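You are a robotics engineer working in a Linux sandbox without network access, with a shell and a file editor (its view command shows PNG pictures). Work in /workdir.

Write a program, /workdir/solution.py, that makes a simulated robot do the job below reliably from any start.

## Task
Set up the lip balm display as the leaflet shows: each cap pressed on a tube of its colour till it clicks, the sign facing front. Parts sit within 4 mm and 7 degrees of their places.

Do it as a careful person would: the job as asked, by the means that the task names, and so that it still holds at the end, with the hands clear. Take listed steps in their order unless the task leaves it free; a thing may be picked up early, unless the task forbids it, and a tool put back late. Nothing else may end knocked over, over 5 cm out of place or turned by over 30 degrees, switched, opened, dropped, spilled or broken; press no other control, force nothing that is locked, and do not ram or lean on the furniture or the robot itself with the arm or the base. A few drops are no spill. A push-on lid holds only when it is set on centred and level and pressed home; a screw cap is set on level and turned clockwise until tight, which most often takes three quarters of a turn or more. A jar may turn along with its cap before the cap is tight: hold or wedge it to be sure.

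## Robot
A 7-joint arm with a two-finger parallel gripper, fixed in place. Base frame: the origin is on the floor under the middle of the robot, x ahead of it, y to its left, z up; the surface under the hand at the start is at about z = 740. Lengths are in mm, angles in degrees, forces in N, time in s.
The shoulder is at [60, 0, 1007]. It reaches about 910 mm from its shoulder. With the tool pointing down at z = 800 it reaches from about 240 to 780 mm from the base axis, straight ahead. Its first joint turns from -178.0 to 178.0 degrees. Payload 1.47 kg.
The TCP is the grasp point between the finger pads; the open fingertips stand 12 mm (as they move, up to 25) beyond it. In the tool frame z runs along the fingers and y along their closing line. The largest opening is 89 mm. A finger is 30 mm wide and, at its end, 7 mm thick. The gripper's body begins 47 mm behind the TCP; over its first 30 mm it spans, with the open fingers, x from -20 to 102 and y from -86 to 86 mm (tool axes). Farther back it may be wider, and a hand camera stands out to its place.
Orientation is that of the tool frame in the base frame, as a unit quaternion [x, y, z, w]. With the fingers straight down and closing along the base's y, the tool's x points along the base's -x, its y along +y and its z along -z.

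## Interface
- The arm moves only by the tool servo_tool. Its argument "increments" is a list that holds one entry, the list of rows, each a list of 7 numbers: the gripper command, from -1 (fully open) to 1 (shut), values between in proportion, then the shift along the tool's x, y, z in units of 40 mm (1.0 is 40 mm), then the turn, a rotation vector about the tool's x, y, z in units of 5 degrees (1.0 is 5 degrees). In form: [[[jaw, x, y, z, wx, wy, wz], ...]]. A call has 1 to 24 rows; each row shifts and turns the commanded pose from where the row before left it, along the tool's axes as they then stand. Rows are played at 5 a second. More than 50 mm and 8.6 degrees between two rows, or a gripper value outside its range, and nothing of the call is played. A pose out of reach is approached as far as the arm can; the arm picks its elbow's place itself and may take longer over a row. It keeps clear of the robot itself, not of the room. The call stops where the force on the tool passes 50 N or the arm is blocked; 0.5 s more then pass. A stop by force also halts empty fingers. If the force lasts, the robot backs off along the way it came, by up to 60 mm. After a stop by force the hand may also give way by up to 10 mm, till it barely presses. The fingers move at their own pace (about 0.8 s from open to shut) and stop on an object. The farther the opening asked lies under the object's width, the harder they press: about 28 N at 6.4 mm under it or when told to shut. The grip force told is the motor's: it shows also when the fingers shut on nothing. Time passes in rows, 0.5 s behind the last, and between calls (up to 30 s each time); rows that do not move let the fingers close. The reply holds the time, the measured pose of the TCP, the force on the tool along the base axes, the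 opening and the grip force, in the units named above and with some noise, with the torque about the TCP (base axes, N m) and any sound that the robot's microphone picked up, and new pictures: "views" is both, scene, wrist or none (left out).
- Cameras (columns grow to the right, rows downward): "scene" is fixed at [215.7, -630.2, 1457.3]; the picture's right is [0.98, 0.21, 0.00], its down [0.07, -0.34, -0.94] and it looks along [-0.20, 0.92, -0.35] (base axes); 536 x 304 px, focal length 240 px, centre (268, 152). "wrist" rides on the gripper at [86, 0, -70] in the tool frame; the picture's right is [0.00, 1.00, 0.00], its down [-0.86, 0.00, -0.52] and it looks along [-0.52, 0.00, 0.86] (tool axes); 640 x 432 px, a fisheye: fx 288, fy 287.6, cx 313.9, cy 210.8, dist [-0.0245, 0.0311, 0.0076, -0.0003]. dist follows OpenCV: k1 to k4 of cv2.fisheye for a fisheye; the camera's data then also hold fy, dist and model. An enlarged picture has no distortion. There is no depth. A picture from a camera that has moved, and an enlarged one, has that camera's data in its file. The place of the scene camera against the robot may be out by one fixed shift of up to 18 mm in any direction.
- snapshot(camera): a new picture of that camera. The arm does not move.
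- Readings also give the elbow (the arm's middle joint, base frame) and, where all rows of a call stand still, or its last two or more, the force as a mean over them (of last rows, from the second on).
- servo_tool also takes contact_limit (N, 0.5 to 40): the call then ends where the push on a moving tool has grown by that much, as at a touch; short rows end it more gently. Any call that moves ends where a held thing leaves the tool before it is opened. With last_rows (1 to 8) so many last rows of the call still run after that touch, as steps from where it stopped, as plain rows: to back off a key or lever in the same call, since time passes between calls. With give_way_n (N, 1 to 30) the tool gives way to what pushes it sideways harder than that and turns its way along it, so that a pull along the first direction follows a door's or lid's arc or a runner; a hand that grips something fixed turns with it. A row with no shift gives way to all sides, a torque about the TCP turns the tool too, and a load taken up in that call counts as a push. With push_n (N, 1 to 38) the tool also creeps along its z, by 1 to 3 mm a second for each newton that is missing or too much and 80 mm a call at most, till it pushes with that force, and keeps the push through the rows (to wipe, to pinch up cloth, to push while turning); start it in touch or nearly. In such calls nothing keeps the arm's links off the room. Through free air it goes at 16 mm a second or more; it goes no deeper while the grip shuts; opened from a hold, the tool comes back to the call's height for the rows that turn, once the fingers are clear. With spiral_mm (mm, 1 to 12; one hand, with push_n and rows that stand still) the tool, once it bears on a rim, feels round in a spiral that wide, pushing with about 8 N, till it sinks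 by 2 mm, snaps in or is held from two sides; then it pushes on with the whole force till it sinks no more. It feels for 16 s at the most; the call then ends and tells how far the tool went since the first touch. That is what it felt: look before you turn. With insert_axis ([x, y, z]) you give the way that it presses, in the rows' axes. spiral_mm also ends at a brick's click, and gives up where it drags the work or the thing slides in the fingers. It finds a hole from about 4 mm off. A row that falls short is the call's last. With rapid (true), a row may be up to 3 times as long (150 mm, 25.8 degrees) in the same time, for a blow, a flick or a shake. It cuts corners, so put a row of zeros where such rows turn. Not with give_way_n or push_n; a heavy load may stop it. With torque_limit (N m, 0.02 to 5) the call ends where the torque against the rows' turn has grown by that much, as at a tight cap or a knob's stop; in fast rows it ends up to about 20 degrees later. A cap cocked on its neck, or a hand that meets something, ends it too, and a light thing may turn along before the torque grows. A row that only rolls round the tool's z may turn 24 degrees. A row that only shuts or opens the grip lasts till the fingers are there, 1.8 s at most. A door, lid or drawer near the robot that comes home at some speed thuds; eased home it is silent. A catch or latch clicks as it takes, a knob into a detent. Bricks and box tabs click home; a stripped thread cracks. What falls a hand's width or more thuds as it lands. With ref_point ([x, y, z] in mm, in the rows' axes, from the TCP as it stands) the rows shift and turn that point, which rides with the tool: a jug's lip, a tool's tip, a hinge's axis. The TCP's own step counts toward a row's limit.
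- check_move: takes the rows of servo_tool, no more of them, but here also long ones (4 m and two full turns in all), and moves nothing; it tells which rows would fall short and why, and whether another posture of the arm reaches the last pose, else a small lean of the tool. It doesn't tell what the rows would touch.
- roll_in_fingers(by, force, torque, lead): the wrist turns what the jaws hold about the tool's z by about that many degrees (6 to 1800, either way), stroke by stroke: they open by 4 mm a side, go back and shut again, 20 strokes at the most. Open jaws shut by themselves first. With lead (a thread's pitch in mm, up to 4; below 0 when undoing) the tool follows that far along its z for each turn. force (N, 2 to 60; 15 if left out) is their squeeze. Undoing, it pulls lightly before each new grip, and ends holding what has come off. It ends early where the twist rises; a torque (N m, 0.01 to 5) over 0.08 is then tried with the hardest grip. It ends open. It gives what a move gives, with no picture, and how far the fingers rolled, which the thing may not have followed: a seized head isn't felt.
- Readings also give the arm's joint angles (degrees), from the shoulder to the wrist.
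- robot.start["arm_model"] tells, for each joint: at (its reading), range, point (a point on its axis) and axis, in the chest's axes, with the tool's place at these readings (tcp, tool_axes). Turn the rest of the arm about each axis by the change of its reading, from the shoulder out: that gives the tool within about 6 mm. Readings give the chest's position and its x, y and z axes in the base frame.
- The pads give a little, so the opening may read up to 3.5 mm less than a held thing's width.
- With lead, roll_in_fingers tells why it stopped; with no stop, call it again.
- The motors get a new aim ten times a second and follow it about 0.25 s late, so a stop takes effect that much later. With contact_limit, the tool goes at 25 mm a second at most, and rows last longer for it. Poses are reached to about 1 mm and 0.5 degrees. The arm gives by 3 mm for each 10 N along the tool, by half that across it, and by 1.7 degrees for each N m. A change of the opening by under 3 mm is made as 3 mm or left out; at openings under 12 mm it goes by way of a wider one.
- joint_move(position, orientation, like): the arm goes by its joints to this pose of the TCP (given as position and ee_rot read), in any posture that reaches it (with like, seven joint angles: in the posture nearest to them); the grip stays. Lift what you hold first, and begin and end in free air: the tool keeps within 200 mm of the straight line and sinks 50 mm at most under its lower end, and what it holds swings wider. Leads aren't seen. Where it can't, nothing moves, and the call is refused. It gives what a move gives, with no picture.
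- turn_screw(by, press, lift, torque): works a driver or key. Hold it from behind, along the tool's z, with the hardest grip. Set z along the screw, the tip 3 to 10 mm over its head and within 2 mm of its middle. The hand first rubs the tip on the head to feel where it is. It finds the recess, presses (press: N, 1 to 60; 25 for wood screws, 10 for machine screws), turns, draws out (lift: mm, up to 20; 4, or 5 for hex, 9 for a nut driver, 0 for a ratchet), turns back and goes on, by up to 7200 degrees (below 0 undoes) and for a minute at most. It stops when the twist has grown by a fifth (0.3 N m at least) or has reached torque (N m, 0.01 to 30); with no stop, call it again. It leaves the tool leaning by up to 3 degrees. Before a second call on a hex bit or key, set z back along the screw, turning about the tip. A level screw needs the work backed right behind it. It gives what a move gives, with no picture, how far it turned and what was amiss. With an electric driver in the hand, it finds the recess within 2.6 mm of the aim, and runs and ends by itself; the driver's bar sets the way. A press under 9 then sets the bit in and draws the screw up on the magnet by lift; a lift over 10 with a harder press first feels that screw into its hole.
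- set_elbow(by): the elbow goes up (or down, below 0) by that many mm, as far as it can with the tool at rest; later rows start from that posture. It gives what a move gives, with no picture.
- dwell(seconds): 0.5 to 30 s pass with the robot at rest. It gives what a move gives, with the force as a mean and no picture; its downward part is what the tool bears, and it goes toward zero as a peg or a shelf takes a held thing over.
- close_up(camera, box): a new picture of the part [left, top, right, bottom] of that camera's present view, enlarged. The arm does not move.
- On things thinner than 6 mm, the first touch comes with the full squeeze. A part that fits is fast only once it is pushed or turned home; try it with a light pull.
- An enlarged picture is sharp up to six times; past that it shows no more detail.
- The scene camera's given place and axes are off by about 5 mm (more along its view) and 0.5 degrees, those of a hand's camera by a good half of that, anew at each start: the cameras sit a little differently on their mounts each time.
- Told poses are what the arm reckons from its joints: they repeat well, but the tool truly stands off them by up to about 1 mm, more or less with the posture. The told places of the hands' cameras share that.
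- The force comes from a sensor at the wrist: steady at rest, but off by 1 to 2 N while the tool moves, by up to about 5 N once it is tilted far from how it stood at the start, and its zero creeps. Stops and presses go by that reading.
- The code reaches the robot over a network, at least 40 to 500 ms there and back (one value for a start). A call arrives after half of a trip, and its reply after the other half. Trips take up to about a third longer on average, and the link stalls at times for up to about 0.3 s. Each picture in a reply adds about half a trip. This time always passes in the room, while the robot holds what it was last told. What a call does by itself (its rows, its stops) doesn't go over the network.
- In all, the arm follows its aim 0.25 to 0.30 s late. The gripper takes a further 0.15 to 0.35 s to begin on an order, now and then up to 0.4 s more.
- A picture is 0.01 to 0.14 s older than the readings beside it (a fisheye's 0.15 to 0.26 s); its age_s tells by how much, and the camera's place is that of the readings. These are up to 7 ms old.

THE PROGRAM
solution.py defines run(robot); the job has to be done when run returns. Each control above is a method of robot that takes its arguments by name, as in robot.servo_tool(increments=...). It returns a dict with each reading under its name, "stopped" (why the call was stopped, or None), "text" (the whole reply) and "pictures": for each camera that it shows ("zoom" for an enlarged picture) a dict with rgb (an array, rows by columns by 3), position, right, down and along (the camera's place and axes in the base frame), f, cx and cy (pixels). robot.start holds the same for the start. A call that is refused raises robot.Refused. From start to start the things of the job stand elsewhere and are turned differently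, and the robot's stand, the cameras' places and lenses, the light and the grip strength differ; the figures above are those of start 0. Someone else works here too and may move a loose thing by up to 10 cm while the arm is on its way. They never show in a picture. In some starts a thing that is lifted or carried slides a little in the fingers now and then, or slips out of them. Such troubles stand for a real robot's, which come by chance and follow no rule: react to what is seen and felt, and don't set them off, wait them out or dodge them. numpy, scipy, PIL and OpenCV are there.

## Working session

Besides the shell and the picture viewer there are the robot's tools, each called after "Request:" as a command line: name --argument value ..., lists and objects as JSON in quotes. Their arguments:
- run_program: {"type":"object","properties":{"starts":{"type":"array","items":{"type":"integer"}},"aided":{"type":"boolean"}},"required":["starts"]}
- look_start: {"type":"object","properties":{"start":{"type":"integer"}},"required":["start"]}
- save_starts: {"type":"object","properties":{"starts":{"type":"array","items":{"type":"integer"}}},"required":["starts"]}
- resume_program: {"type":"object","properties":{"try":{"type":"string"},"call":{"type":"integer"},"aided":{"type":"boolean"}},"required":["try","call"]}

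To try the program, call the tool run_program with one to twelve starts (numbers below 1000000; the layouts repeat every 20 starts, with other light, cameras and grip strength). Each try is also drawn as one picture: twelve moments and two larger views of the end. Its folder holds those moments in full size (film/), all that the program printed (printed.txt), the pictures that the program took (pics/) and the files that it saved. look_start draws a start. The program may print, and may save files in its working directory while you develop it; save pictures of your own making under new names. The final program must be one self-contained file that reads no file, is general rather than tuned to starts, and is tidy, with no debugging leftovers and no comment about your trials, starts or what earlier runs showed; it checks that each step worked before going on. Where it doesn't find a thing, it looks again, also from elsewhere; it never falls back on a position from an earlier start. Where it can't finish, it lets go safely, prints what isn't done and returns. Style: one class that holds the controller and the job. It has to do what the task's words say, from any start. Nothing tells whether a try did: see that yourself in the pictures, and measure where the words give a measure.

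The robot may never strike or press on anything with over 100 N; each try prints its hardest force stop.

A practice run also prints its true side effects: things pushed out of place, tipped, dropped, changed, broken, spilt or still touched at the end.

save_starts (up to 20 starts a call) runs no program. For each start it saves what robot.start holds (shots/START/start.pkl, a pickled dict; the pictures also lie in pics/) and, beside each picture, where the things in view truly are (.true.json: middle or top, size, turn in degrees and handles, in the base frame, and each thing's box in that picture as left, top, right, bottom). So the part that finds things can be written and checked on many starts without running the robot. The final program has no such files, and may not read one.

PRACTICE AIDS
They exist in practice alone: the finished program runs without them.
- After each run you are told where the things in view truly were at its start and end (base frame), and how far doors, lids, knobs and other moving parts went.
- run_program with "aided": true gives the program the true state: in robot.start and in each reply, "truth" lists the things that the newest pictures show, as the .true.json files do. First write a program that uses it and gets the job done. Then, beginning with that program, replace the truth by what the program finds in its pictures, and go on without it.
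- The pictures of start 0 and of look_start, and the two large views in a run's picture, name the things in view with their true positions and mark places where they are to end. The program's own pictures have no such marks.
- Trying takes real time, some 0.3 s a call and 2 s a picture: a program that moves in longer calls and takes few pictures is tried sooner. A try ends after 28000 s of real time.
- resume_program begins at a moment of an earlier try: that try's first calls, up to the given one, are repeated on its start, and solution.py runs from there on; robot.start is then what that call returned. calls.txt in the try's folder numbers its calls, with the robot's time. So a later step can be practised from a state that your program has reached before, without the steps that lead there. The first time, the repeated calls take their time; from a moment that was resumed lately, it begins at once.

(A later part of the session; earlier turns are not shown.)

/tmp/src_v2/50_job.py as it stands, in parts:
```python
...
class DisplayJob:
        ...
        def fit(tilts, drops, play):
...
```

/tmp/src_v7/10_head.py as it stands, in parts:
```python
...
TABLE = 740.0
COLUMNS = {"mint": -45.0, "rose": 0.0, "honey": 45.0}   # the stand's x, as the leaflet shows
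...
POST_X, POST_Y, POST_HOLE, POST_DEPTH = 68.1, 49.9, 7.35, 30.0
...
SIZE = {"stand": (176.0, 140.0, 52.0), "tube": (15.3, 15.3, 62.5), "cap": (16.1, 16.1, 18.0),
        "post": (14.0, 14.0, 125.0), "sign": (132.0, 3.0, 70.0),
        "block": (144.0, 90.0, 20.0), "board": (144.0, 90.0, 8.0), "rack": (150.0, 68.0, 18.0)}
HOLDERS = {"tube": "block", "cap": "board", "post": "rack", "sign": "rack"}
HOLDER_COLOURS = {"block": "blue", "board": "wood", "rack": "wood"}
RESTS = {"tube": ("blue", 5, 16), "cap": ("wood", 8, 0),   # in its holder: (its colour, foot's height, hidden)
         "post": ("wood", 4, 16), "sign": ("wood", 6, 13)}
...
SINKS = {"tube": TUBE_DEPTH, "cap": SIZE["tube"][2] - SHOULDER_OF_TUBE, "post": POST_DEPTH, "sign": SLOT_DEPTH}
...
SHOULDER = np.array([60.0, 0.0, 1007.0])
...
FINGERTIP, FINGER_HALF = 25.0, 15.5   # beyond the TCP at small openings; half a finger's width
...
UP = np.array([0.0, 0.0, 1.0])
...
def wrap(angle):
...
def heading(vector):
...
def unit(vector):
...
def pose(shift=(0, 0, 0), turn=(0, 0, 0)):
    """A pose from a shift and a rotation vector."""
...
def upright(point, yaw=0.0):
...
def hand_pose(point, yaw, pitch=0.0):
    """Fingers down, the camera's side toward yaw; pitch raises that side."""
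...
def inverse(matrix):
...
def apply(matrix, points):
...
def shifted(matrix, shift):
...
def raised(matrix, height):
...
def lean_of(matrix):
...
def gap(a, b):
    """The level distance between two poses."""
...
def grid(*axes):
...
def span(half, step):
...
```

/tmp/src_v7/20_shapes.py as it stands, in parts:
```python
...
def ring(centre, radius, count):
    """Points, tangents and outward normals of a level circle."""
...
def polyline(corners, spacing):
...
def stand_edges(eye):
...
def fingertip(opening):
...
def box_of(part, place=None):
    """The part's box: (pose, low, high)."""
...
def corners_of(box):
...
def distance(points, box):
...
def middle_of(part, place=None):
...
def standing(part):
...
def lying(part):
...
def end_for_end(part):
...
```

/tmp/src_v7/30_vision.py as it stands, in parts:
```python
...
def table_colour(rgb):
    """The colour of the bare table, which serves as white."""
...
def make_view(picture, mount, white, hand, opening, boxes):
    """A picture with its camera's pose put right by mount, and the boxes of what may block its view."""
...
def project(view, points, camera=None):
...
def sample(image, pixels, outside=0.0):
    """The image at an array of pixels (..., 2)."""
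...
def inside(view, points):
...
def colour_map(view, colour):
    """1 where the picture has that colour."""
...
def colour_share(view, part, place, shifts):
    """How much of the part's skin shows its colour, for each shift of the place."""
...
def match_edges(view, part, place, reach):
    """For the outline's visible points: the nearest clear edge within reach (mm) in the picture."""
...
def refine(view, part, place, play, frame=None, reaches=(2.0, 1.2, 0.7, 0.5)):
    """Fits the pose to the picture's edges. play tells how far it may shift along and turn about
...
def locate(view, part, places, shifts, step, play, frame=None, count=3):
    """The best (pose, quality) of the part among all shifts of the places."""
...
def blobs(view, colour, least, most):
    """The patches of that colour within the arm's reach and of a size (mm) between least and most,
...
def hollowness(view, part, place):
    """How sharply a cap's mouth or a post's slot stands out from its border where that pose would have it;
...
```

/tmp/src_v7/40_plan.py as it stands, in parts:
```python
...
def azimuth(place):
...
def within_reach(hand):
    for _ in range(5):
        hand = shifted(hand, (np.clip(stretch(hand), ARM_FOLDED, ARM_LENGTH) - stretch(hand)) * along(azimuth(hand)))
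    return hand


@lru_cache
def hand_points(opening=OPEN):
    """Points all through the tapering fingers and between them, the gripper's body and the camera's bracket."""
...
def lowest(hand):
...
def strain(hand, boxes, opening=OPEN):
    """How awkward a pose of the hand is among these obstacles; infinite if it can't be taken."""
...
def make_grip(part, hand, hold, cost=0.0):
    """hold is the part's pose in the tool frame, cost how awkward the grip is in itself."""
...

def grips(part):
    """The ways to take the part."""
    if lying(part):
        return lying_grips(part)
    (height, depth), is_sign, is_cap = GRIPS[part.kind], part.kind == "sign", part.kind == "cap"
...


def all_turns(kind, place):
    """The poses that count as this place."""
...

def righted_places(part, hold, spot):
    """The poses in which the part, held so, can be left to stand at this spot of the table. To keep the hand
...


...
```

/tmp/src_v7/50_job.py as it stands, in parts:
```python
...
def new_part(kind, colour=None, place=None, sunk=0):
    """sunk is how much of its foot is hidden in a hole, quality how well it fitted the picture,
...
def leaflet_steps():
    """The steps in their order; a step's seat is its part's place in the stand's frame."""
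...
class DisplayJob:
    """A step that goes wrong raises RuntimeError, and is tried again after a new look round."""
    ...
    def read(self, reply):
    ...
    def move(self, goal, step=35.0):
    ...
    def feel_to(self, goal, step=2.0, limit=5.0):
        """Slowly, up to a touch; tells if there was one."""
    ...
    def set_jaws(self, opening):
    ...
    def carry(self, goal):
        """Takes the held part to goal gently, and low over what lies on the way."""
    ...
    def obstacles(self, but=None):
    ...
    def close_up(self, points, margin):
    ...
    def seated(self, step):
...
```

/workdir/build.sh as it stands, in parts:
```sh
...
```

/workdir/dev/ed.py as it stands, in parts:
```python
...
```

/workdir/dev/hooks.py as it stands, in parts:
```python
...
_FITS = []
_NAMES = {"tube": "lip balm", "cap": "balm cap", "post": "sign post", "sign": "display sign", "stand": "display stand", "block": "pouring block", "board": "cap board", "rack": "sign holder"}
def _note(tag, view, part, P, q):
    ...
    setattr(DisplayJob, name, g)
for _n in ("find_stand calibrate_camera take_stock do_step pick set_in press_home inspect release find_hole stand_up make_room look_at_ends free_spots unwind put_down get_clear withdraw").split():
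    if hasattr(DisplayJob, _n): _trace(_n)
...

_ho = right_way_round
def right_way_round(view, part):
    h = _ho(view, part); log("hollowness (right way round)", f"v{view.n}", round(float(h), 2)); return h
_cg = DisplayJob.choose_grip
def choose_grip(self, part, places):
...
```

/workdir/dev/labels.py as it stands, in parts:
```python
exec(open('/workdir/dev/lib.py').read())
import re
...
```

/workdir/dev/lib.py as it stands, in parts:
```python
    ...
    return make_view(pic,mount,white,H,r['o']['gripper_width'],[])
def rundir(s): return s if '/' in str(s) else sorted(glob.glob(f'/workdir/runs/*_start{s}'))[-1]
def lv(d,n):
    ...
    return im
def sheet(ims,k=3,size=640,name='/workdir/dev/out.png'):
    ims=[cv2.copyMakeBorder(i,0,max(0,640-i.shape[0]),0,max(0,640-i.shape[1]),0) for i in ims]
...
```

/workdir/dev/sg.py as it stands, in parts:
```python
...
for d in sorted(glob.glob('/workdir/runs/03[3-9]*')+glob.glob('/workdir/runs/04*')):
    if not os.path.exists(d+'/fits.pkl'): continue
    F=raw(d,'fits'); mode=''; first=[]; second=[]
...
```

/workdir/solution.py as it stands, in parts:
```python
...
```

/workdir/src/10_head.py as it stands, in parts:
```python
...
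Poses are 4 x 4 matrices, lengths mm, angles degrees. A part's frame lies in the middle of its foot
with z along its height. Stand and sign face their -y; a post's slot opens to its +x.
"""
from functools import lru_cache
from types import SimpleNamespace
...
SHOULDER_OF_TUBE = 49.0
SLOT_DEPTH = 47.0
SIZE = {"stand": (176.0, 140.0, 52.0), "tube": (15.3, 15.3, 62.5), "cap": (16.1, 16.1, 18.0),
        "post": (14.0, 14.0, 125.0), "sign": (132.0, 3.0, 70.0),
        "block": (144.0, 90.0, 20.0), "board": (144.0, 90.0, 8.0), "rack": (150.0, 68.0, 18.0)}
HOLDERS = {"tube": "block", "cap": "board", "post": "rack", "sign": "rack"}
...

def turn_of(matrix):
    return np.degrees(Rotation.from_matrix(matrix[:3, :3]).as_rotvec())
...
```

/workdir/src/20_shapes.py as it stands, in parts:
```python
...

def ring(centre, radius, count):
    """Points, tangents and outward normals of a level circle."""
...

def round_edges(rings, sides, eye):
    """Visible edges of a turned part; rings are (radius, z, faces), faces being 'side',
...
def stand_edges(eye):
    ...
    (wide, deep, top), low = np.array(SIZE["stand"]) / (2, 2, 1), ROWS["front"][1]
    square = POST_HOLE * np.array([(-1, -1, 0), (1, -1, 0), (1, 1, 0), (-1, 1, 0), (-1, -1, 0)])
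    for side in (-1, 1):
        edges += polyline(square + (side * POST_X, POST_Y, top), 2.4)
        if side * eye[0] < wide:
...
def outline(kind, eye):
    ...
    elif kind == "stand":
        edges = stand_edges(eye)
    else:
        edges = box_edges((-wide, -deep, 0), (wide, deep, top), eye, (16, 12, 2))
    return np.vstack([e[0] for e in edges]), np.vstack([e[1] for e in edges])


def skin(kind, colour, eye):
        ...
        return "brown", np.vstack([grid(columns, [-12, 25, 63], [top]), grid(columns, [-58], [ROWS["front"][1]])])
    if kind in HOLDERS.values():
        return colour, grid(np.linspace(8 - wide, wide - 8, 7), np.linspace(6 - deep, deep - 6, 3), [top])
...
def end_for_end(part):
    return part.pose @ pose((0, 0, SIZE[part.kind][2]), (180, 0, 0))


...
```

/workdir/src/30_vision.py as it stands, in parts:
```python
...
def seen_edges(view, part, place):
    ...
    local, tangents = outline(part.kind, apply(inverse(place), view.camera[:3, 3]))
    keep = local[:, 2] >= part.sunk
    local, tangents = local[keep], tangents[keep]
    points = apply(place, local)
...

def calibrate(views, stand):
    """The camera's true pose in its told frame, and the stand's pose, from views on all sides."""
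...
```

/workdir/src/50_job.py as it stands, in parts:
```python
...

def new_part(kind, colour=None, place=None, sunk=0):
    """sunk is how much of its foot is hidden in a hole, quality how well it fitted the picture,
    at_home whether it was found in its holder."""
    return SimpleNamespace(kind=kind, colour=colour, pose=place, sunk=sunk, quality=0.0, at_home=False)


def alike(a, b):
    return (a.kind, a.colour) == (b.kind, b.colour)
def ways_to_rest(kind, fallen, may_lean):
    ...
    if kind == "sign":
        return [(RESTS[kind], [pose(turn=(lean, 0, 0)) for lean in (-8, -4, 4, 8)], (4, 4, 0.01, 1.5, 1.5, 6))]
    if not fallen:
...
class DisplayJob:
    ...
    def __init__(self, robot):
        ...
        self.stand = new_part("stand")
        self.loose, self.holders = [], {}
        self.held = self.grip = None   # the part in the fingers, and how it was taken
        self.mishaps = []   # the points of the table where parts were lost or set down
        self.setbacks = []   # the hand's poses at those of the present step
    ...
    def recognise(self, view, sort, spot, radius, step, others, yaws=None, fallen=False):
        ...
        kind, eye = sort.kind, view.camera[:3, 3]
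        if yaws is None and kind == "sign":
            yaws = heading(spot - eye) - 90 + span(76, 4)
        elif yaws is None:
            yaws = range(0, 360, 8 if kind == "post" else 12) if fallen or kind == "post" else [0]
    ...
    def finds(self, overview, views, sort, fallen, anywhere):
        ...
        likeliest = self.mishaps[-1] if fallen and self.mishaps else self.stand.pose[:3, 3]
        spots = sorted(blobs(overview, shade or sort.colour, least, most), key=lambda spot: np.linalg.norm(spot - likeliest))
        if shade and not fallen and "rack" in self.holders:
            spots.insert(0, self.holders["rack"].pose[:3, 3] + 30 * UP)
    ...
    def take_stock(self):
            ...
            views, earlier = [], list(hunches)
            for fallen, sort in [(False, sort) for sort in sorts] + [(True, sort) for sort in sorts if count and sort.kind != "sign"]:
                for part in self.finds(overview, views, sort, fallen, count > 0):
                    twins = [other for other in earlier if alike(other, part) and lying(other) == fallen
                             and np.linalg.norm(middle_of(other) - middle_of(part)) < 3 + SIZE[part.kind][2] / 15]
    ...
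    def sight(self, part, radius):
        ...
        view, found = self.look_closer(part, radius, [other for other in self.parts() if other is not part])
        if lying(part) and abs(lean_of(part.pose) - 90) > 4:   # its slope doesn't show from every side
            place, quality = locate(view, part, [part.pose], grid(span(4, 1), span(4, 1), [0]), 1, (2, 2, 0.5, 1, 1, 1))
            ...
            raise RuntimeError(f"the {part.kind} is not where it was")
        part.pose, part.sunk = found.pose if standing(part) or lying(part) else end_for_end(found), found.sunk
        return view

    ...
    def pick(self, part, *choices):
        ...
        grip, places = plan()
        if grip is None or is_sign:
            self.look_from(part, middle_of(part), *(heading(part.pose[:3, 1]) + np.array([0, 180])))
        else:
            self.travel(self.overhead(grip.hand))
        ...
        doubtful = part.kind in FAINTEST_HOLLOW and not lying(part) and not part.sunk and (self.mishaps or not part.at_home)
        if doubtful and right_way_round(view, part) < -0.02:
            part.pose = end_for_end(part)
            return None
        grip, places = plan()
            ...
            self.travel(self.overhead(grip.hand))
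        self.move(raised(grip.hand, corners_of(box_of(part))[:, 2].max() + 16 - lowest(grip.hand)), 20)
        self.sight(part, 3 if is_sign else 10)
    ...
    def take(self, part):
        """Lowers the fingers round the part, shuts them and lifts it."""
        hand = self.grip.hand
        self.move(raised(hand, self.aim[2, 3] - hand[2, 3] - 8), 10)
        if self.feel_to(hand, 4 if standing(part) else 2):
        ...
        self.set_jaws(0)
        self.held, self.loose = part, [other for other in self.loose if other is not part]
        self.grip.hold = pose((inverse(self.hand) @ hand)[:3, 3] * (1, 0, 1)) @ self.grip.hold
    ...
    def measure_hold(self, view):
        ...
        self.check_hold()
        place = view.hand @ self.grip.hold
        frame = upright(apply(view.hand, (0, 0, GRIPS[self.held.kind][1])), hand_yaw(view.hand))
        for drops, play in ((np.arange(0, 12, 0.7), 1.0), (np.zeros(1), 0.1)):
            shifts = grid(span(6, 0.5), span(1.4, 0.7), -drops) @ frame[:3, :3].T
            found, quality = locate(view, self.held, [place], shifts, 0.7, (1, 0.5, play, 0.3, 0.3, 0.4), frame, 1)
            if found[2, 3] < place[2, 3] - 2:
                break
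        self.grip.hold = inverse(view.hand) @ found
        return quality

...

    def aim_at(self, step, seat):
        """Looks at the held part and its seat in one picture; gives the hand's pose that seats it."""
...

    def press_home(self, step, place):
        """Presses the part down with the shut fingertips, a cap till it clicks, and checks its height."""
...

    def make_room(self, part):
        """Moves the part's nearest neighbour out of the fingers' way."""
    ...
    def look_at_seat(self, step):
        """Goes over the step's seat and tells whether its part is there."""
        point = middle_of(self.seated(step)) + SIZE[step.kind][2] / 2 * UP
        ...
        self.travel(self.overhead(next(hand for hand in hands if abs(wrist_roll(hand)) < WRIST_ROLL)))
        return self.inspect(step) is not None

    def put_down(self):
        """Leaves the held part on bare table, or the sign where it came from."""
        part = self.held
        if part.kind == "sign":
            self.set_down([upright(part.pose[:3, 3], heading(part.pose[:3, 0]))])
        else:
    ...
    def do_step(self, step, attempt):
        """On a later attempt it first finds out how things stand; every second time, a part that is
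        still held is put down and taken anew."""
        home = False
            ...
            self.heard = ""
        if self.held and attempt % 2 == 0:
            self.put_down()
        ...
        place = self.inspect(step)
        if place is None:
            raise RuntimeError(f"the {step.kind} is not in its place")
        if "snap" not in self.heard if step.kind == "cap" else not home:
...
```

```bash
cd /workdir && ./build.sh final && cat > dev/rect.py <<'E'
exec(open('/workdir/dev/lib.py').read())
d=rundir('051_start126'.join(['/workdir/runs/','']))
F=pickle.load(open(d+'/fits.pkl','rb'))
sg=[f for f in F if f[2]=='sign' and f[0]=='loc']; rk=[f for f in F if f[2]=='rack']
print([(f[1],round(f[6],2)) for f in sg][-8:], [(f[1],desc(f[5]),round(f[6],2)) for f in rk])
def rect(v,P,xs,ys,ax):
    X,Y=np.meshgrid(xs,ys); Z=np.full_like(X,ax[1])
    L=np.stack([X,Z,Y] if ax[0]=='y' else [X,Y,Z],-1).reshape(-1,3)
    return np.clip(sample(v.image,project(v,apply(P,L))).reshape(*X.shape,3)[...,::-1]*200,0,255).astype(np.uint8).copy()
best=max([f for f in sg if f[6]>0.8],key=lambda f:-unit(apply(inverse(f[5]),lv(d,f[1]).camera[:3,3]))[1])
v=lv(d,best[1]); a=rect(v,best[5],np.arange(-80,80,.2),np.arange(75,-5,-.2),('y',-1.5))
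n=[f for f in sg if f[6]>0.5][-4][1]
for f in sg[-6:]: print(f[1],desc(f[5]),round(f[6],2))
v=lv(d,n); T=[t for t in v.truth if 'holder' in t['name'] or 'sign' in t['name']]; print(n,T)
R=rk[-1][5]; R,q=locate(v,Part('rack','wood'),[R],grid(span(6,1),span(6,1),[0]),1,(3,3,.01,.01,.01,2)); print(desc(R),q)
b=rect(v,R,np.arange(-80,80,.2),np.arange(40,-40,-.2),('z',18.))
cv2.imwrite('dev/out.png',np.hstack([a,b]))
E
python dev/rect.py; python -c "import cv2;print(cv2.__version__, cv2.createLineSegmentDetector())"
```

```text
1569 solution.py
[(11, np.float64(1.0)), (103, np.float64(0.76)), (104, np.float64(0.95)), (105, np.float64(0.96)), (106, np.float64(0.98))] [(7, '[ 505.08 -301.07  740.  ] yaw 92.39 lean 0.00', np.float64(0.69))]
11 [ 523.01 -301.62  746.  ] yaw -86.48 lean 3.92 1.0
103 [ 521.18 -299.97  746.  ] yaw -86.39 lean 3.84 0.76
104 [ 521.   -300.54  746.  ] yaw -86.27 lean 4.27 0.95
105 [ 358.01 -121.08  898.14] yaw -175.84 lean 0.03 0.96
106 [ 355.93 -143.88  840.  ] yaw -176.32 lean 0.48 0.98
103 [{'name': 'sign post', 'centre': [425.0, -138.0, 824.0], 'size': [14.0, 14.0, 125.0], 'yaw': -177.0, 'tilt': 0, 'foot_top_z': [762.0, 887.0]}, {'name': 'sign post', 'centre': [289.0, -146.0, 824.0], 'size': [14.0, 14.0, 125.0], 'yaw': 3.0, 'tilt': 0, 'foot_top_z': [762.0, 887.0]}, {'name': 'display sign', 'centre': [524.0, -298.0, 781.0], 'size': [132.0, 3.0, 70.0], 'yaw': -87.0, 'tilt': 5, 'foot_top_z': [746.0, 816.0]}]
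[ 502.26 -301.38  740.  ] yaw 93.26 lean 0.00 0.7580645161290323
4.12.0 < cv2.LineSegmentDetector 0x7fa05fd58c10>
```

View /workdir/dev/out.png

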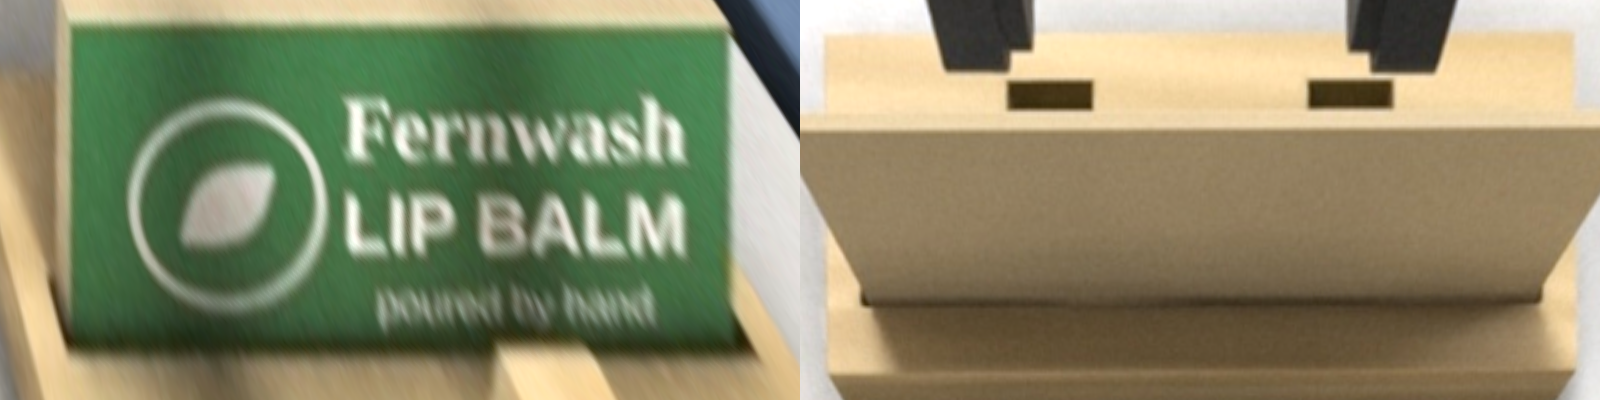

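```bash
cd /workdir && python - <<'E'
exec(open('dev/ed.py').read())
# ---- head
sub(H,'''SLOT_DEPTH = 47.0
''','''SLOT_DEPTH = 47.0
RACK_SLOT, RACK_HOLE = (0.0, 18.0, 68.0, 2.2), (30.0, -16.0, 8.5, 8.5)   # (x, y, half sizes)
LOGO = (-34.4, -1.5, 35.0)   # on the sign
''')
sub(H,'''"rack": (150.0, 68.0, 18.0)}''','''"rack": (150.0, 68.0, 18.0),
        "empty rack": (150.0, 68.0, 18.0)}''')
sub(H,'''def turn_of(matrix):''','''def backed(hand, height):
    """Raised by that height, on a way square to the fingers' closing line."""
    way = UP - hand[2, 1] * hand[:3, 1]
    return shifted(hand, way * height / way[2])


def swung(matrix, point, turn):
    """Turned about that point by a rotation vector of the base frame."""
    return pose(point, turn) @ shifted(matrix, -np.asarray(point))


def turn_of(matrix):''')
sub(H,'''Stand and sign face their -y; a post's slot opens to its +x.''','''Stand, rack and sign face their -y; a post's slot opens to its +x.''')
# ---- shapes
sub(S,'''def round_edges(''','''def rectangle(x, y, wide, deep, z, spacing):
    return polyline(np.array([(-1, -1, 0), (1, -1, 0), (1, 1, 0), (-1, 1, 0), (-1, -1, 0)]) * (wide, deep, 0) + (x, y, z), spacing)


def round_edges(''')
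sub(S,'''    square = POST_HOLE * np.array([(-1, -1, 0), (1, -1, 0), (1, 1, 0), (-1, 1, 0), (-1, -1, 0)])
''','')
sub(S,'''polyline(square + (side * POST_X, POST_Y, top), 2.4)''','''rectangle(side * POST_X, POST_Y, POST_HOLE, POST_HOLE, top, 2.4)''')
sub(S,'''        edges = stand_edges(eye)
''','''        edges = stand_edges(eye)
    elif kind == "empty rack":
        edges = [edge for shape in ((0, 0, wide, deep), RACK_SLOT, RACK_HOLE, (-RACK_HOLE[0], *RACK_HOLE[1:]))
                 for edge in rectangle(*shape, top, 5)]
''')
sub(S,'''    if kind in HOLDERS.values():''','''    if kind in (*HOLDER_COLOURS, "empty rack"):''')
sub(S,'''    return part.pose @ pose((0, 0, SIZE[part.kind][2]), (180, 0, 0))
''','''    return part.pose @ pose((0, 0, SIZE[part.kind][2]), (0, 180, 0) if part.kind == "sign" else (180, 0, 0))


def on_edge(roll):
    """From a level frame under the standing sign to its own frame, with the sign rolled in its plane."""
    wide, _, top = SIZE["sign"]
    return pose((0, 0, (wide if roll % 180 else top) / 2), (0, roll, 0)) @ pose((0, 0, -top / 2))


def foot_of(part, place=None):
    """The point under the part's middle, level with its lowest corner."""
    return np.array([*middle_of(part, place)[:2], corners_of(box_of(part, place))[:, 2].min()])
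''')
# ---- vision
sub(V,'''    keep = local[:, 2] >= part.sunk
''','''    keep = apply(place, local)[:, 2] > foot_of(part, place)[2] + part.sunk - 0.01
''')
sub(V,'''def calibrate(views, stand):''','''def straight_edges(view):
    """The longest straight edges of an enlarged picture, as the normals of their planes through the eye."""
    found = [cv2.createLineSegmentDetector().detect(channel)[0] for channel in cv2.split(view.rgb)]
    ends = np.vstack([np.zeros((0, 1, 4))] + [some for some in found if some is not None]).reshape(-1, 2, 2)
    ends = ends[np.argsort(-np.linalg.norm(ends[:, 0] - ends[:, 1], axis=1))]
    rays = unit(np.dstack([(ends - view.centre) / view.focal, np.ones(ends.shape[:2])])) @ view.camera[:3, :3].T
    normals = np.zeros((0, 3))
    for pair in rays:
        if len(normals) < 50 and (abs(normals @ pair.T).max(1) > 2 / view.focal[0]).all():
            normals = np.vstack([normals, unit(np.cross(*pair))])
    return normals


def sheets(view):
    """The poses, low over the table, in which four straight edges of the picture would frame the sign."""
    (wide, deep, top), edges, eye = SIZE["sign"], straight_edges(view), view.camera[:3, 3]
    pairs = edges[np.argwhere(np.triu((abs(edges @ edges.T) > 0.72) & (abs(edges @ edges.T) < 0.998)))]
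    runs = unit(np.cross(pairs[:, 0], pairs[:, 1]))
    long, short = np.nonzero(abs(runs @ runs.T) < 0.1)
    normals = unit(np.cross(runs[long], runs[short]))
    rays = np.cross(pairs[long, :, None], pairs[short, None]).reshape(-1, 4, 3)
    corners = rays / (rays @ normals[:, :, None] + 1e-12)
    length, height = [np.linalg.norm(corners[:, other] - corners[:, 0], axis=1) for other in (1, 2)]
    corners *= (np.sign(corners[:, 0] @ view.camera[:3, 2]) * (wide + top) / (length + height))[:, None, None]
    levels = eye[2] + corners[..., 2] - TABLE
    for index in np.flatnonzero((abs(length * top / (height * wide) - 1) < 0.08) & (levels.min(1) > -12) & (levels.min(1) < 115)):
        middle, run = corners[index].mean(0), runs[long[index]]
        away = normals[index] * np.sign(normals[index] @ middle)
        place = pose(eye + middle + deep / 2 * away)
        place[:3, :3] = np.transpose([run, away, np.cross(run, away)])
        if sample(colour_map(view, "green"), project(view, apply(place, grid(span(55, 11), [0], span(28, 7))))).mean() < 0.2:
            place = place @ upright((0, 0, 0), 180)
        yield place @ pose((0, 0, -top / 2))


def fallen_sign(view):
    """The sign where it fits the picture best, whatever its pose."""
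    sign = new_part("sign")
    likely = sorted((place for place in sheets(view) if colour_share(view, sign, place, np.zeros((1, 3)))[0] > 0.5),
                    key=lambda place: -match_edges(view, sign, place, 1.5).weight.sum())[:6]
    fits = [refine(view, sign, place, (6, 6, 6, 4, 4, 4), pose(middle_of(sign, place)), (3, 2, 1, 0.7, 0.5)) for place in likely]
    sign.pose, sign.quality = max((fit for fit in fits if foot_of(sign, fit[0])[2] > TABLE - 7),
                                  key=lambda fit: fit[1], default=(None, 0.0))
    return sign


def refit_sign(view, sign, radius):
    """The sign within radius of its known pose; in the rack, it may have tipped in the slot."""
    found, hinge = new_part("sign", sunk=sign.sunk), np.cross(UP, sign.pose[:3, 1])
    places = [swung(sign.pose, foot_of(sign), lean * hinge) for lean in span(radius / 3 * bool(sign.sunk), 2)]
    play = (3, 3, 0.01, 1.5, 1.5, 3) if sign.sunk else np.full(6, radius / 6)
    found.pose, found.quality = locate(view, found, places, grid(span(radius, 1.5), span(radius, 1.5), [0]), 1.5, play,
                                       pose(foot_of(sign) if sign.sunk else middle_of(sign)))
    return found


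def calibrate(views, stand):''')
sub(V,'''def right_way_round(view, part):
    """Above 0 where the picture shows the ends of a cap or a post as its pose has them, below 0 where swapped."""
    return hollowness(view, part, part.pose) - hollowness(view, part, end_for_end(part))''','''def logo_contrast(view, sign, place):
    """How much greener the sign is round the leaf of its logo than on it, where that pose would have it."""
    leaf, ground = [apply(place @ pose(LOGO, (90, 0, 0)), ring((0, 0, 0), radius, 24)[0]) for radius in (2.5, 15)]
    return np.subtract(*sample(colour_map(view, "green"), project(view, np.array([ground, leaf]))).mean(1))


def right_way_round(view, part):
    """Above 0 where the picture shows the part's ends as its pose has them, below 0 where swapped."""
    mark = logo_contrast if part.kind == "sign" else hollowness
    return mark(view, part, part.pose) - mark(view, part, end_for_end(part))''')
# new_part moves up to the shapes
NP='''def new_part(kind, colour=None, place=None, sunk=0):
    """sunk is how much of its foot is hidden in a hole, quality how well it fitted the picture,
    at_home whether it was found in its holder."""
    return SimpleNamespace(kind=kind, colour=colour, pose=place, sunk=sunk, quality=0.0, at_home=False)


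'''
sub(J,NP,''); sub(S,'def ring(centre',NP+'def ring(centre')
# ---- plan
sub(P,'''def grips(part):
    """The ways to take the part."""
    if lying(part):''','''def stray_sign_grips(sign):
    """Grips by the sign's faces, over any of its edges, and by its long edges, to stand it on a short one."""
    (wide, deep, top), ways = SIZE["sign"], []
    for roll, yaw, pitch, aside in grid(range(0, 360, 90), (0, 180), (0, -25, 25, -32, 32), span(0.3, 0.15)):
        length, height = (top, wide) if roll % 180 else (wide, top)
        grip = hand_pose((aside * length, 0, height - 21), yaw, pitch) @ pose((0, 0, -FINGERTIP))
        ways.append((inverse(on_edge(roll)) @ grip, 5 * abs(aside)))
    for face, yaw, pitch, aside in grid((90, -90), (0, 180), (-25, -30), span(45, 15)):
        tips = (aside, 0, 0.7 - deep / 2 - FINGER_HALF * np.sin(np.radians(pitch)))
        grip = hand_pose(tips, yaw, pitch) @ pose((0, 0, -fingertip(top)))
        ways.append((pose((0, 0, top / 2), (face, 0, 0)) @ grip, 6 + abs(aside) / 20))
    body = hand_points()[hand_points()[:, 2] < -40]
    return [make_grip(sign, hand, inverse(grip), cost) for grip, cost in ways
            if (hand := sign.pose @ grip)[2, 2] < -0.3 and abs(hand[2, 1]) < 0.75
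            and distance(apply(hand, body), box_of(sign)).min() > 6]


def astray(part):
    """Whether it is the sign, and not found upright in the rack."""
    return part.kind == "sign" and not (part.at_home and standing(part))


def edgewise(part, grip):
    return part.kind == "sign" and abs(grip.hold[1, 2]) > 0.5


def grips(part):
    """The ways to take the part."""
    if astray(part):
        return stray_sign_grips(part)
    if lying(part):''')
sub(P,'''def righted_places(''','''def slot_places(rack, rolls):
    """The sign's poses in the rack's slot, rolled in its plane by these angles."""
    return [rack @ upright((*RACK_SLOT[:2], RESTS["sign"][1]), yaw) @ on_edge(roll) for yaw in (0, 180) for roll in rolls]


def righted_places(''')
# ---- job
sub(J,'''        return [(RESTS[kind], [pose(turn=(lean, 0, 0)) for lean in (-8, -4, 4, 8)], (4, 4, 0.01, 1.5, 1.5, 6))]''',
'''        return [(RESTS[kind], [pose(turn=(lean, 0, 0)) @ on_edge(roll) for lean in (-8, -4, 4, 8)], (4, 4, 0.01, 1.5, 1.5, 6))
                for roll in (0, 90)[:1 + may_lean]]''')
sub(J,'''        self.loose, self.holders = [], {}
''','''        self.loose, self.holders = [], {}
        self.rack = None   # its pose, once the sign has been taken from it
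''')
sub(J,'''        if yaws is None and kind == "sign":
            yaws = heading(spot - eye) - 90 + span(76, 4)
''','''        if kind == "sign" and fallen:
            return fallen_sign(view)
        if yaws is None and kind == "sign" and self.rack is not None:
            yaws = heading(self.rack[:3, 0]) + grid((0, 180), span(8, 4)).sum(1)
        elif yaws is None and kind == "sign":
            yaws = heading(spot - eye) - 90 + span(76, 4)
''')
sub(J,'''        spots = sorted(blobs(overview, shade or sort.colour, least, most), key=lambda spot: np.linalg.norm(spot - likeliest))
''','''        spots = blobs(overview, shade or sort.colour, least, most)
        if sort.kind == "sign" and fallen:
            spots += blobs(overview, "wood", least, 2 * most)
        spots.sort(key=lambda spot: np.linalg.norm(spot - likeliest))
''')
sub(J,'''            for fallen, sort in [(False, sort) for sort in sorts] + [(True, sort) for sort in sorts if count and sort.kind != "sign"]:''',
'''            for fallen, sort in [(False, sort) for sort in sorts] + [(True, sort) for sort in sorts if count]:''')
sub(J,'''lying(other) == fallen''','''lying(other) == lying(part)''')
sub(J,'''        if lying(part):
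            yaws = heading(part.pose[:3, 2]) + grid(''','''        if astray(part):
            return view, refit_sign(view, part, radius)
        if lying(part):
            yaws = heading(part.pose[:3, 2]) + grid(''')
sub(J,'''        if lying(part) and abs(lean_of(part.pose) - 90) > 4:   # its''','''        if lying(part) and not astray(part) and abs(lean_of(part.pose) - 90) > 4:   # its''')
sub(J,'''        part.pose, part.sunk = found.pose if standing(part) or lying(part) else end_for_end(found), found.sunk
''','''        on_its_head = not (standing(part) or lying(part) or astray(part))
        part.pose, part.sunk = end_for_end(found) if on_its_head else found.pose, found.sunk
''')
sub(J,'''        if grip is None or is_sign:
            self.look_from(part, middle_of(part), *(heading(part.pose[:3, 1]) + np.array([0, 180])))
''','''        if is_sign and self.rack is not None:
            self.look_from(part, middle_of(part), *sides_to_read(part))
        elif grip is None or is_sign:
            self.look_from(part, middle_of(part), *(heading(part.pose[:3, 1]) + np.array([0, 180])))
''')
sub(P,'''def edgewise(''','''def sides_to_read(sign):
    """The headings from which the sign is best seen: its printed side, unless that looks down."""
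    front = -sign.pose[:3, 1]
    return range(0, 360, 120) if abs(front[2]) > 0.85 else [heading(front if front[2] > -0.3 else -front)]


def edgewise(''')
sub(J,'''        if doubtful and right_way_round(view, part) < -0.02:
            part.pose = end_for_end(part)
''','''        if (doubtful or is_sign and self.rack is not None) and right_way_round(view, part) < (-0.3 if is_sign else -0.02):
            part.pose, part.at_home = end_for_end(part), False
''')
sub(J,'''        self.move(raised(grip.hand, corners_of(box_of(part))[:, 2].max() + 16 - lowest(grip.hand)), 20)''',
'''        self.move(backed(grip.hand, corners_of(box_of(part))[:, 2].max() + 16 - lowest(grip.hand)), 20)''')
between(J,'''        hand = self.grip.hand
        self.move(raised(hand, self.aim[2, 3]''','''        self.held, self.loose = part,''','''        hand, thin = self.grip.hand, edgewise(part, self.grip)
        self.move(backed(hand, self.aim[2, 3] - hand[2, 3] - 8), 10)
        if self.feel_to(backed(hand, -6), 1, 3) if thin else self.feel_to(hand, 4 if standing(part) else 2):
            if self.hand[2, 3] > hand[2, 3] + 3:
                raise RuntimeError(f"the fingers met something on the way to the {part.kind}")
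            self.move(backed(self.aim, fingertip(self.grip.width) - fingertip(self.jaws) if thin else 1.5))
        self.set_jaws(0)
        if part.kind == "sign" and self.rack is None:
            self.rack = upright((*part.pose[:2, 3], TABLE), heading(part.pose[:3, 0])) @ pose((0, -RACK_SLOT[1], 0))
''')
sub(J,'''        place = view.hand @ self.grip.hold
        frame = upright(''','''        place = view.hand @ self.grip.hold
        if edgewise(self.held, self.grip):   # it may have swung about the fingertips
            frame = view.hand @ pose((FINGER_HALF, 0, fingertip(self.grip.width)))
            places = [swung(place, frame[:3, 3], swing * frame[:3, 1]) for swing in span(12, 3)]
            found, quality = locate(view, self.held, places, grid(span(5, 1), [0], span(5, 1)) @ frame[:3, :3].T, 1,
                                    (2, 1, 2, 1.5, 3, 1.5), frame)
            self.grip.hold = inverse(view.hand) @ found
            return quality
        frame = upright(''')
between(J,'''    def aim_at(self, step, seat):''','''    def press_home(''','''    def measure_seat(self, step, seat, view):
        """The seat, put right by the picture of the stand, or of the tube that a cap goes on."""
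        if step.kind == "cap":
            tube = self.measure_seated(view, self.steps[self.steps.index(step) - len(COLUMNS)])
            if tube is None:
                raise RuntimeError("the tube is not in its hole")
            target = apply(tube, (0, 0, SIZE["tube"][2] - 3))
        else:
            self.measure_stand(view)
            target = (self.stand.pose @ step.seat)[:3, 3]
        return shifted(seat, (target - seat[:3, 3]) * (1, 1, 0))

    def measure_slot(self, seat, view):
        """The sign's seat in the rack, put right by the picture."""
        place, quality = locate(view, new_part("empty rack", "wood"), [self.rack @ upright((0, 0, 0), a) for a in span(6, 2)],
                                grid(span(16, 1.6), span(16, 1.6), [0]), 1.6, (3, 3, 0.01, 0.01, 0.01, 2))
        if quality < 0.4:
            raise RuntimeError("the rack is not where it was")
        self.rack = place
        return min(slot_places(place, range(0, 360, 90)), key=lambda other: np.linalg.norm(turn_of(inverse(seat) @ other)))

    def find_hole(self, goal, depth):
        """Tries the held part at goal, then at points round it, till it sinks in; tells if it did."""
        for offset in np.vstack([np.zeros(3), ring((0, 0, 0), 0.8, 6)[0], ring((0, 0, 0), 1.6, 10)[0], ring((0, 0, 0), 2.4, 12)[0]]):
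            aim = shifted(goal, offset)
            self.move(raised(aim, self.hand[2, 3] + 2.5 - aim[2, 3]), 8)
            self.feel_to(raised(aim, -3))
            if self.hand[2, 3] - goal[2, 3] < depth / 2:
                return True
            self.check_hold()
        return False

    def insert(self, seat, depth, aside, measure):
        """Looks at the held part, over its seat and that far aside, and at the seat in one picture (measure puts
        the seat right by it). Sets it in and lets go; tells if it was felt to be home."""
        part, goal = self.held, seat @ inverse(self.grip.hold)
        rim = ring(foot_of(part, seat) + depth * UP, 25, 8)[0]
        self.carry(shifted(goal, (depth + 20) * UP + aside))
        for _ in range(2):
            view = self.close_up(np.vstack([corners_of(box_of(part, self.hand @ self.grip.hold)), rim]), 8)
            self.measure_hold(view)
            goal = measure(seat, view) @ inverse(self.grip.hold)
            if self.find_hole(goal, depth):
                home, part.pose = abs(self.hand[2, 3] - goal[2, 3]) < 2.5, self.hand @ self.grip.hold
                self.release()
                return home
            self.move(raised(self.aim, goal[2, 3] + depth + 20 - self.aim[2, 3]), 8)
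            self.move(shifted(self.aim, aside))
        raise RuntimeError(f"the {part.kind} won't go in")

    def set_in(self, step):
        """Sets the held part into the step's seat; tells if it was felt to be home."""
        seat = self.easiest(all_turns(step.kind, self.seated(step).pose), self.grip)[1]
        aside = -22 * self.stand.pose[:3, 1] * (step.kind == "sign")   # so that no post shows behind it
        return self.insert(seat, SINKS[step.kind], aside, partial(self.measure_seat, step))

    def set_in_rack(self, places):
        """Sets the held sign into the rack at the easiest of these places."""
        sign, (cost, seat) = self.held, self.easiest(places, self.grip)
        if cost == np.inf:
            raise RuntimeError("the sign can't be set into the rack")
        self.insert(seat, SIZE["rack"][2] - RESTS["sign"][1], 22 * self.rack[:3, 1], self.measure_slot)
        sign.pose = raised(sign.pose, TABLE + RESTS["sign"][1] - foot_of(sign)[2])
        sign.sunk, sign.at_home = RESTS["sign"][2], True
        self.loose.append(sign)

''')
sub(H,'from functools import lru_cache','from functools import lru_cache, partial')
sub(J,'''    def make_room(self, part):''','''    def stand_sign_up(self, sign):
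        """Moves the sign to the rack: upright if one grip allows, else on a short edge."""
        if self.rack is None:
            raise RuntimeError("the sign is not in its rack")
        places = self.pick(sign, lambda hold: slot_places(self.rack, [0]), lambda hold: slot_places(self.rack, [90, 270]))
        if places:
            self.set_in_rack(places)

    def make_room(self, part):''')
sub(J,'''        for _ in range(5):
            if standing(part) and self.pick(part, lambda hold: all_turns(step.kind, self.seated(step).pose)):
                return
            if part.kind != "sign" and not self.stand_up(part):
''','''        for _ in range(7):
            if standing(part) and not astray(part) and self.pick(part, lambda hold: all_turns(step.kind, self.seated(step).pose)):
                return
            if part.kind == "sign":
                self.stand_sign_up(part)
            elif not self.stand_up(part):
''')
sub(J,'''        """Goes over the step's seat and tells whether its part is there."""''','''        """Goes over the step's seat, to see it from the front; the part's pose in it, or None."""''')
sub(J,'''        return self.inspect(step) is not None
''','''        return self.inspect(step)
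''')
sub(J,'''or the sign where it came from."""''','''or the sign in the rack."""''')
sub(J,'''            self.set_down([upright(part.pose[:3, 3], heading(part.pose[:3, 0]))])''','''            self.set_in_rack(slot_places(self.rack, range(0, 360, 90)))''')
between(J,'''        if self.held and attempt % 2 == 0:''','''        if place is None:
            raise RuntimeError(f"the {step.kind} is not in its place")''','''        if self.held and (attempt % 2 == 0 or astray(self.held)):
            self.put_down()
        if self.held or not attempt or self.look_at_seat(step) is None:
            if attempt and not self.held:
                self.take_stock()
            if not self.held:
                self.fetch(step, attempt < 3)
            home = self.set_in(step)
        place = self.look_at_seat(step) if step.kind == "sign" else self.inspect(step)
''')
sub(J,'''        still held is put down and taken anew."""''','''        still held is put down and taken anew, as is a sign that was on its way to the rack."""''')
sub(D,'pick set_in press_home','pick set_in set_in_rack stand_sign_up press_home')
sub(D,'"rack": "sign holder"}','"rack": "sign holder", "empty rack": "sign holder"}')
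sub(D,'''_ho = right_way_round''','''_fs = fallen_sign
def fallen_sign(view):
    p = _fs(view)
    if p.pose is not None: _note("sheet", view, p, p.pose, p.quality)
    return p
_ho = right_way_round''')
E
./build.sh
cat > dev/sh.py <<'E'
exec(open('/workdir/dev/lib.py').read())
import json
ims=[]
for s,mid in ((124,(443,288,824)),(127,(547,-424,753))):
    d=f'/workdir/runs/050_start{s}/pics'; fs=sorted(glob.glob(d+'/*.png'))
    white=table_colour(cv2.imread([f for f in fs if 'wrist' in f][1])[...,::-1]); res=[]
    for f in [f for f in fs if 'zoom' in f][-70:-30]:
        pic=json.load(open(f[:-3]+'json')); pic['rgb']=cv2.imread(f)[...,::-1].copy()
        v=make_view(pic,np.eye(4),white,np.eye(4),25,[]); t=time.time(); n=len(list(sheets(v))); p=fallen_sign(v)
        vis=inside(v,ring(mid,60,8)[0]).all()
        if vis or p.quality>0.5: print(s,f[-12:-9],'vis',vis,n,round(time.time()-t,1),round(p.quality,2),p.pose is not None and (middle_of(p)-mid).round(0),p.pose is not None and round(right_way_round(v,p),2))
E
python dev/sh.py
```

```text
1848 solution.py
124 658 vis False 131 0.6 0.64 [216. -80. -36.] 0.0
124 659 vis True 168 0.4 0.0 False False
124 664 vis False 72 0.4 0.71 [  62. -216.  -66.] 0.0
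124 669 vis False 304 0.8 0.73 [ 212. -129.  -16.] 0.0
124 670 vis True 55 0.3 0.31 [  43. -281.    8.] 0.0
124 680 vis True 511 1.2 0.69 [  7. -21.  20.] 0.03
124 685 vis False 151 0.7 0.69 [213. -91. -26.] 0.0
124 686 vis True 81 0.4 0.99 [ 3.  0. -0.] 0.8
124 687 vis False 144 0.4 0.53 [ 400. -350.   -9.] 0.0
124 690 vis False 99 0.5 0.69 [221. -99. -17.] 0.0
124 691 vis True 118 0.3 0.0 False False
124 693 vis False 181 0.5 0.56 [ 346. -300.   27.] 0.0
124 696 vis False 85 0.4 0.69 [202. -80. -28.] 0.0
124 697 vis True 413 0.7 0.69 [  56. -209.  -52.] 0.0
124 698 vis True 105 0.4 0.67 [  68. -117.    5.] 0.0
124 701 vis False 162 0.6 0.77 [ 213. -107.  -16.] 0.0
124 702 vis True 154 0.4 0.24 [54. 99. 58.] 0.0
124 708 vis False 129 0.6 0.74 [  71. -183.   14.] 0.0
124 709 vis True 224 0.7 0.88 [ 3.  0. -0.] -0.78
124 710 vis False 136 0.5 0.56 [-2.  2. 16.] 0.15
124 714 vis False 125 0.5 0.72 [217. -70. -52.] 0.0
124 715 vis True 209 0.4 0.0 False False
124 720 vis False 30 0.4 0.69 [172. -70. -20.] 0.0
124 721 vis True 202 0.6 0.59 [129. -52.  -2.] 0.0
124 723 vis False 27 0.3 0.62 [  -6. -158.    6.] 0.0
124 726 vis False 218 0.6 0.75 [ 202. -137.   -9.] 0.0
124 727 vis True 78 0.2 0.15 [  51. -281.   16.] 0.0
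127 723 vis True 480 0.7 0.71 [ 1. -2.  5.] 0.79
127 729 vis True 114 0.5 0.78 [ 2. -3.  5.] 0.94
127 730 vis False 509 0.9 0.65 [-29.  77.  55.] 0.0
127 733 vis True 665 1.3 0.95 [-0. -1.  7.] -0.71
127 743 vis True 331 0.8 0.91 [-2. -3.  4.] -0.83
127 747 vis False 303 0.7 0.6 [ -63. -235.   95.] 0.0
127 750 vis True 96 0.5 0.92 [ 1. -6.  4.] -0.89
127 753 vis False 116 0.5 0.56 [-214.   50.   10.] 0.0
127 756 vis True 389 1.0 0.7 [-85.  -8.  36.] 0.0
127 759 vis False 297 0.6 0.51 [-213. -248.   46.] 0.0
127 772 vis True 278 0.7 0.97 [-0. -2.  5.] -0.72
127 777 vis True 409 1.0 0.94 [-2.  0.  6.] -0.73
127 779 vis False 337 1.0 0.51 [-114. -296.   63.] 0.0
127 782 vis True 1041 1.6 0.93 [-0. -1.  7.] -0.48
127 785 vis False 440 0.8 0.61 [ -65. -332.  105.] 0.0
127 789 vis True 687 1.4 0.91 [-0. -2.  7.] 0.71
127 791 vis True 991 1.7 0.94 [ 1. -2.  8.] -0.83
127 793 vis False 467 1.0 0.54 [ 12.   7. 131.] 0.1
127 797 vis True 284 0.8 0.78 [ 1. -2.  6.] -0.71
```

```bash
cd /workdir && python - <<'E'
exec(open('dev/ed.py').read())
sub(J,'''        if kind == "sign" and fallen:
            return fallen_sign(view)
''','''        if kind == "sign" and fallen:
            return new_part(kind) if any(other.kind == kind for other in others) else fallen_sign(view)
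''')
sub(V,'''if foot_of(sign, fit[0])[2] > TABLE - 7),''','''if fit[1] > 0.78 and foot_of(sign, fit[0])[2] > TABLE - 7),''')
E
cat > dev/sf.py <<'E'
exec(open('/workdir/dev/lib.py').read())
import json
for s in range(20):
    T=[t for f in glob.glob(f'shots/{s}/pics/*.true.json') for t in json.load(open(f))['things']]
    g=lambda n:next((t for t in T if n in t['name']),None)
    sg,st=g('display sign'),g('display stand')
    if not sg: print(s,'no sign'); continue
    j=DisplayJob.__new__(DisplayJob); j.steps=leaflet_steps(); j.stand=new_part('stand',place=upright((*st['centre'][:2],TABLE),st['yaw']))
    for x in j.steps[:-1]: x.done=True
    j.rack=upright((*sg['centre'][:2],TABLE),sg['yaw'])@pose((0,-20,0)); j.holders={'rack':new_part('rack','wood',j.rack)}; j.loose=[]; j.setbacks=[]; j.cover=lambda *a:0
    out=[]
    def best(part,rolls):
        gr=j.choose_grip(part,lambda h:slot_places(j.rack,rolls))
        if gr is None: return 'NONE'
        c,p=j.easiest(slot_places(j.rack,rolls),gr); h=p@inverse(gr.hold)
        return f'{strain(gr.hand,j.obstacles(part.pose),gr.opening):4.1f}/{c:4.1f}@{np.degrees(np.arcsin(h[2,0])):3.0f}'
    flat=new_part('sign',place=j.rack@pose((0,-100,1.5),(-90,0,0))@pose((0,0,-35))); out.append(best(flat,[90,270]))
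    for p in slot_places(j.rack,[90,270]): out.append(best(new_part('sign',place=p,sunk=13),[0]))
    for p in slot_places(j.rack,[180]): out.append(best(new_part('sign',place=p,sunk=13),[90,270]))
    print(s,round(gap(j.rack,pose(SHOULDER))),round(wrap(heading(j.rack[:3,1])-azimuth(j.rack))),' | '.join(out))
E
python dev/sf.py
```

```text
0 577 22 NONE | NONE | NONE | NONE | NONE | NONE | NONE
1 627 54  1.5/ 4.9@ 60 | NONE | NONE | NONE | NONE | NONE | NONE
2 687 17 NONE | NONE |  3.6/ 1.9@-25 |  3.6/ 1.9@-25 | NONE |  1.9/ 3.6@ 65 |  1.9/ 3.6@ 65
3 712 4 NONE | NONE | NONE | NONE | NONE | NONE | NONE
4 669 17 NONE |  0.3/ 6.5@ 90 |  3.2/ 2.3@-32 |  3.2/ 2.3@-32 |  0.3/ 6.5@ 90 |  2.3/ 3.2@ 58 |  2.3/ 3.2@ 58
5 694 26 NONE | NONE |  3.2/ 2.4@-32 |  3.2/ 2.4@-32 | NONE |  2.4/ 3.2@ 58 |  2.4/ 3.2@ 58
6 535 37 NONE |  1.8/ 4.2@ 58 |  4.4/ 1.8@-32 |  4.4/ 1.8@-32 |  1.8/ 4.2@ 58 |  1.8/ 4.4@ 58 |  1.8/ 4.4@ 58
7 617 48  1.6/ 6.6@ 60 | NONE |  7.2/ 2.7@-32 |  7.2/ 2.7@-32 | NONE |  2.7/ 7.2@ 58 |  2.7/ 7.2@ 58
8 624 26 NONE | NONE | 12.6/ 2.3@-25 | 12.6/ 2.3@-25 | NONE |  0.2/10.4@ 90 |  0.2/10.4@ 90
9 669 32 NONE | NONE |  3.1/ 2.5@-32 |  3.1/ 2.5@-32 | NONE |  2.5/ 3.1@ 58 |  2.5/ 3.1@ 58
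10 657 25 NONE |  0.2/ 6.2@ 90 |  4.0/ 1.5@ 25 |  4.0/ 1.5@ 25 |  0.2/ 6.2@ 90 |  1.5/ 4.0@-65 |  1.5/ 4.0@-65
11 655 37 NONE | NONE |  3.8/ 2.5@-32 |  3.8/ 2.5@-32 | NONE |  2.5/ 3.8@ 58 |  2.5/ 3.8@ 58
12 653 10 NONE |  2.4/ 3.7@ 65 |  3.7/ 1.6@-25 |  3.7/ 1.6@-25 |  2.4/ 3.7@ 65 |  1.6/ 3.7@ 65 |  1.6/ 3.7@ 65
13 560 41  1.6/ 8.1@ 60 | NONE | NONE | NONE | NONE | NONE | NONE
14 634 20 NONE | NONE |  3.6/ 1.5@-25 |  3.6/ 1.5@-25 | NONE |  1.5/ 3.6@ 65 |  1.5/ 3.6@ 65
15 601 13 NONE |  1.9/ 3.3@ 58 |  3.3/ 1.9@-32 |  3.3/ 1.9@-32 |  1.9/ 3.3@ 58 |  1.9/ 3.3@ 58 |  1.9/ 3.3@ 58
16 711 23 NONE | NONE |  4.0/ 1.5@ 25 |  4.0/ 1.5@ 25 | NONE |  1.5/ 4.0@-65 |  1.5/ 4.0@-65
17 585 24 NONE |  1.8/ 3.2@ 58 |  3.2/ 1.9@-32 |  3.2/ 1.9@-32 |  1.8/ 3.2@ 58 |  1.9/ 3.2@ 58 |  1.9/ 3.2@ 58
18 719 29 NONE | NONE |  4.0/ 1.5@ 25 |  4.0/ 1.5@ 25 | NONE |  1.5/ 4.0@-65 |  1.5/ 4.0@-65
19 702 41  5.7/ 8.4@ 60 | NONE |  6.6/ 5.0@-32 |  6.6/ 5.0@-32 | NONE |  5.0/ 6.6@ 58 |  5.0/ 6.6@ 58
```

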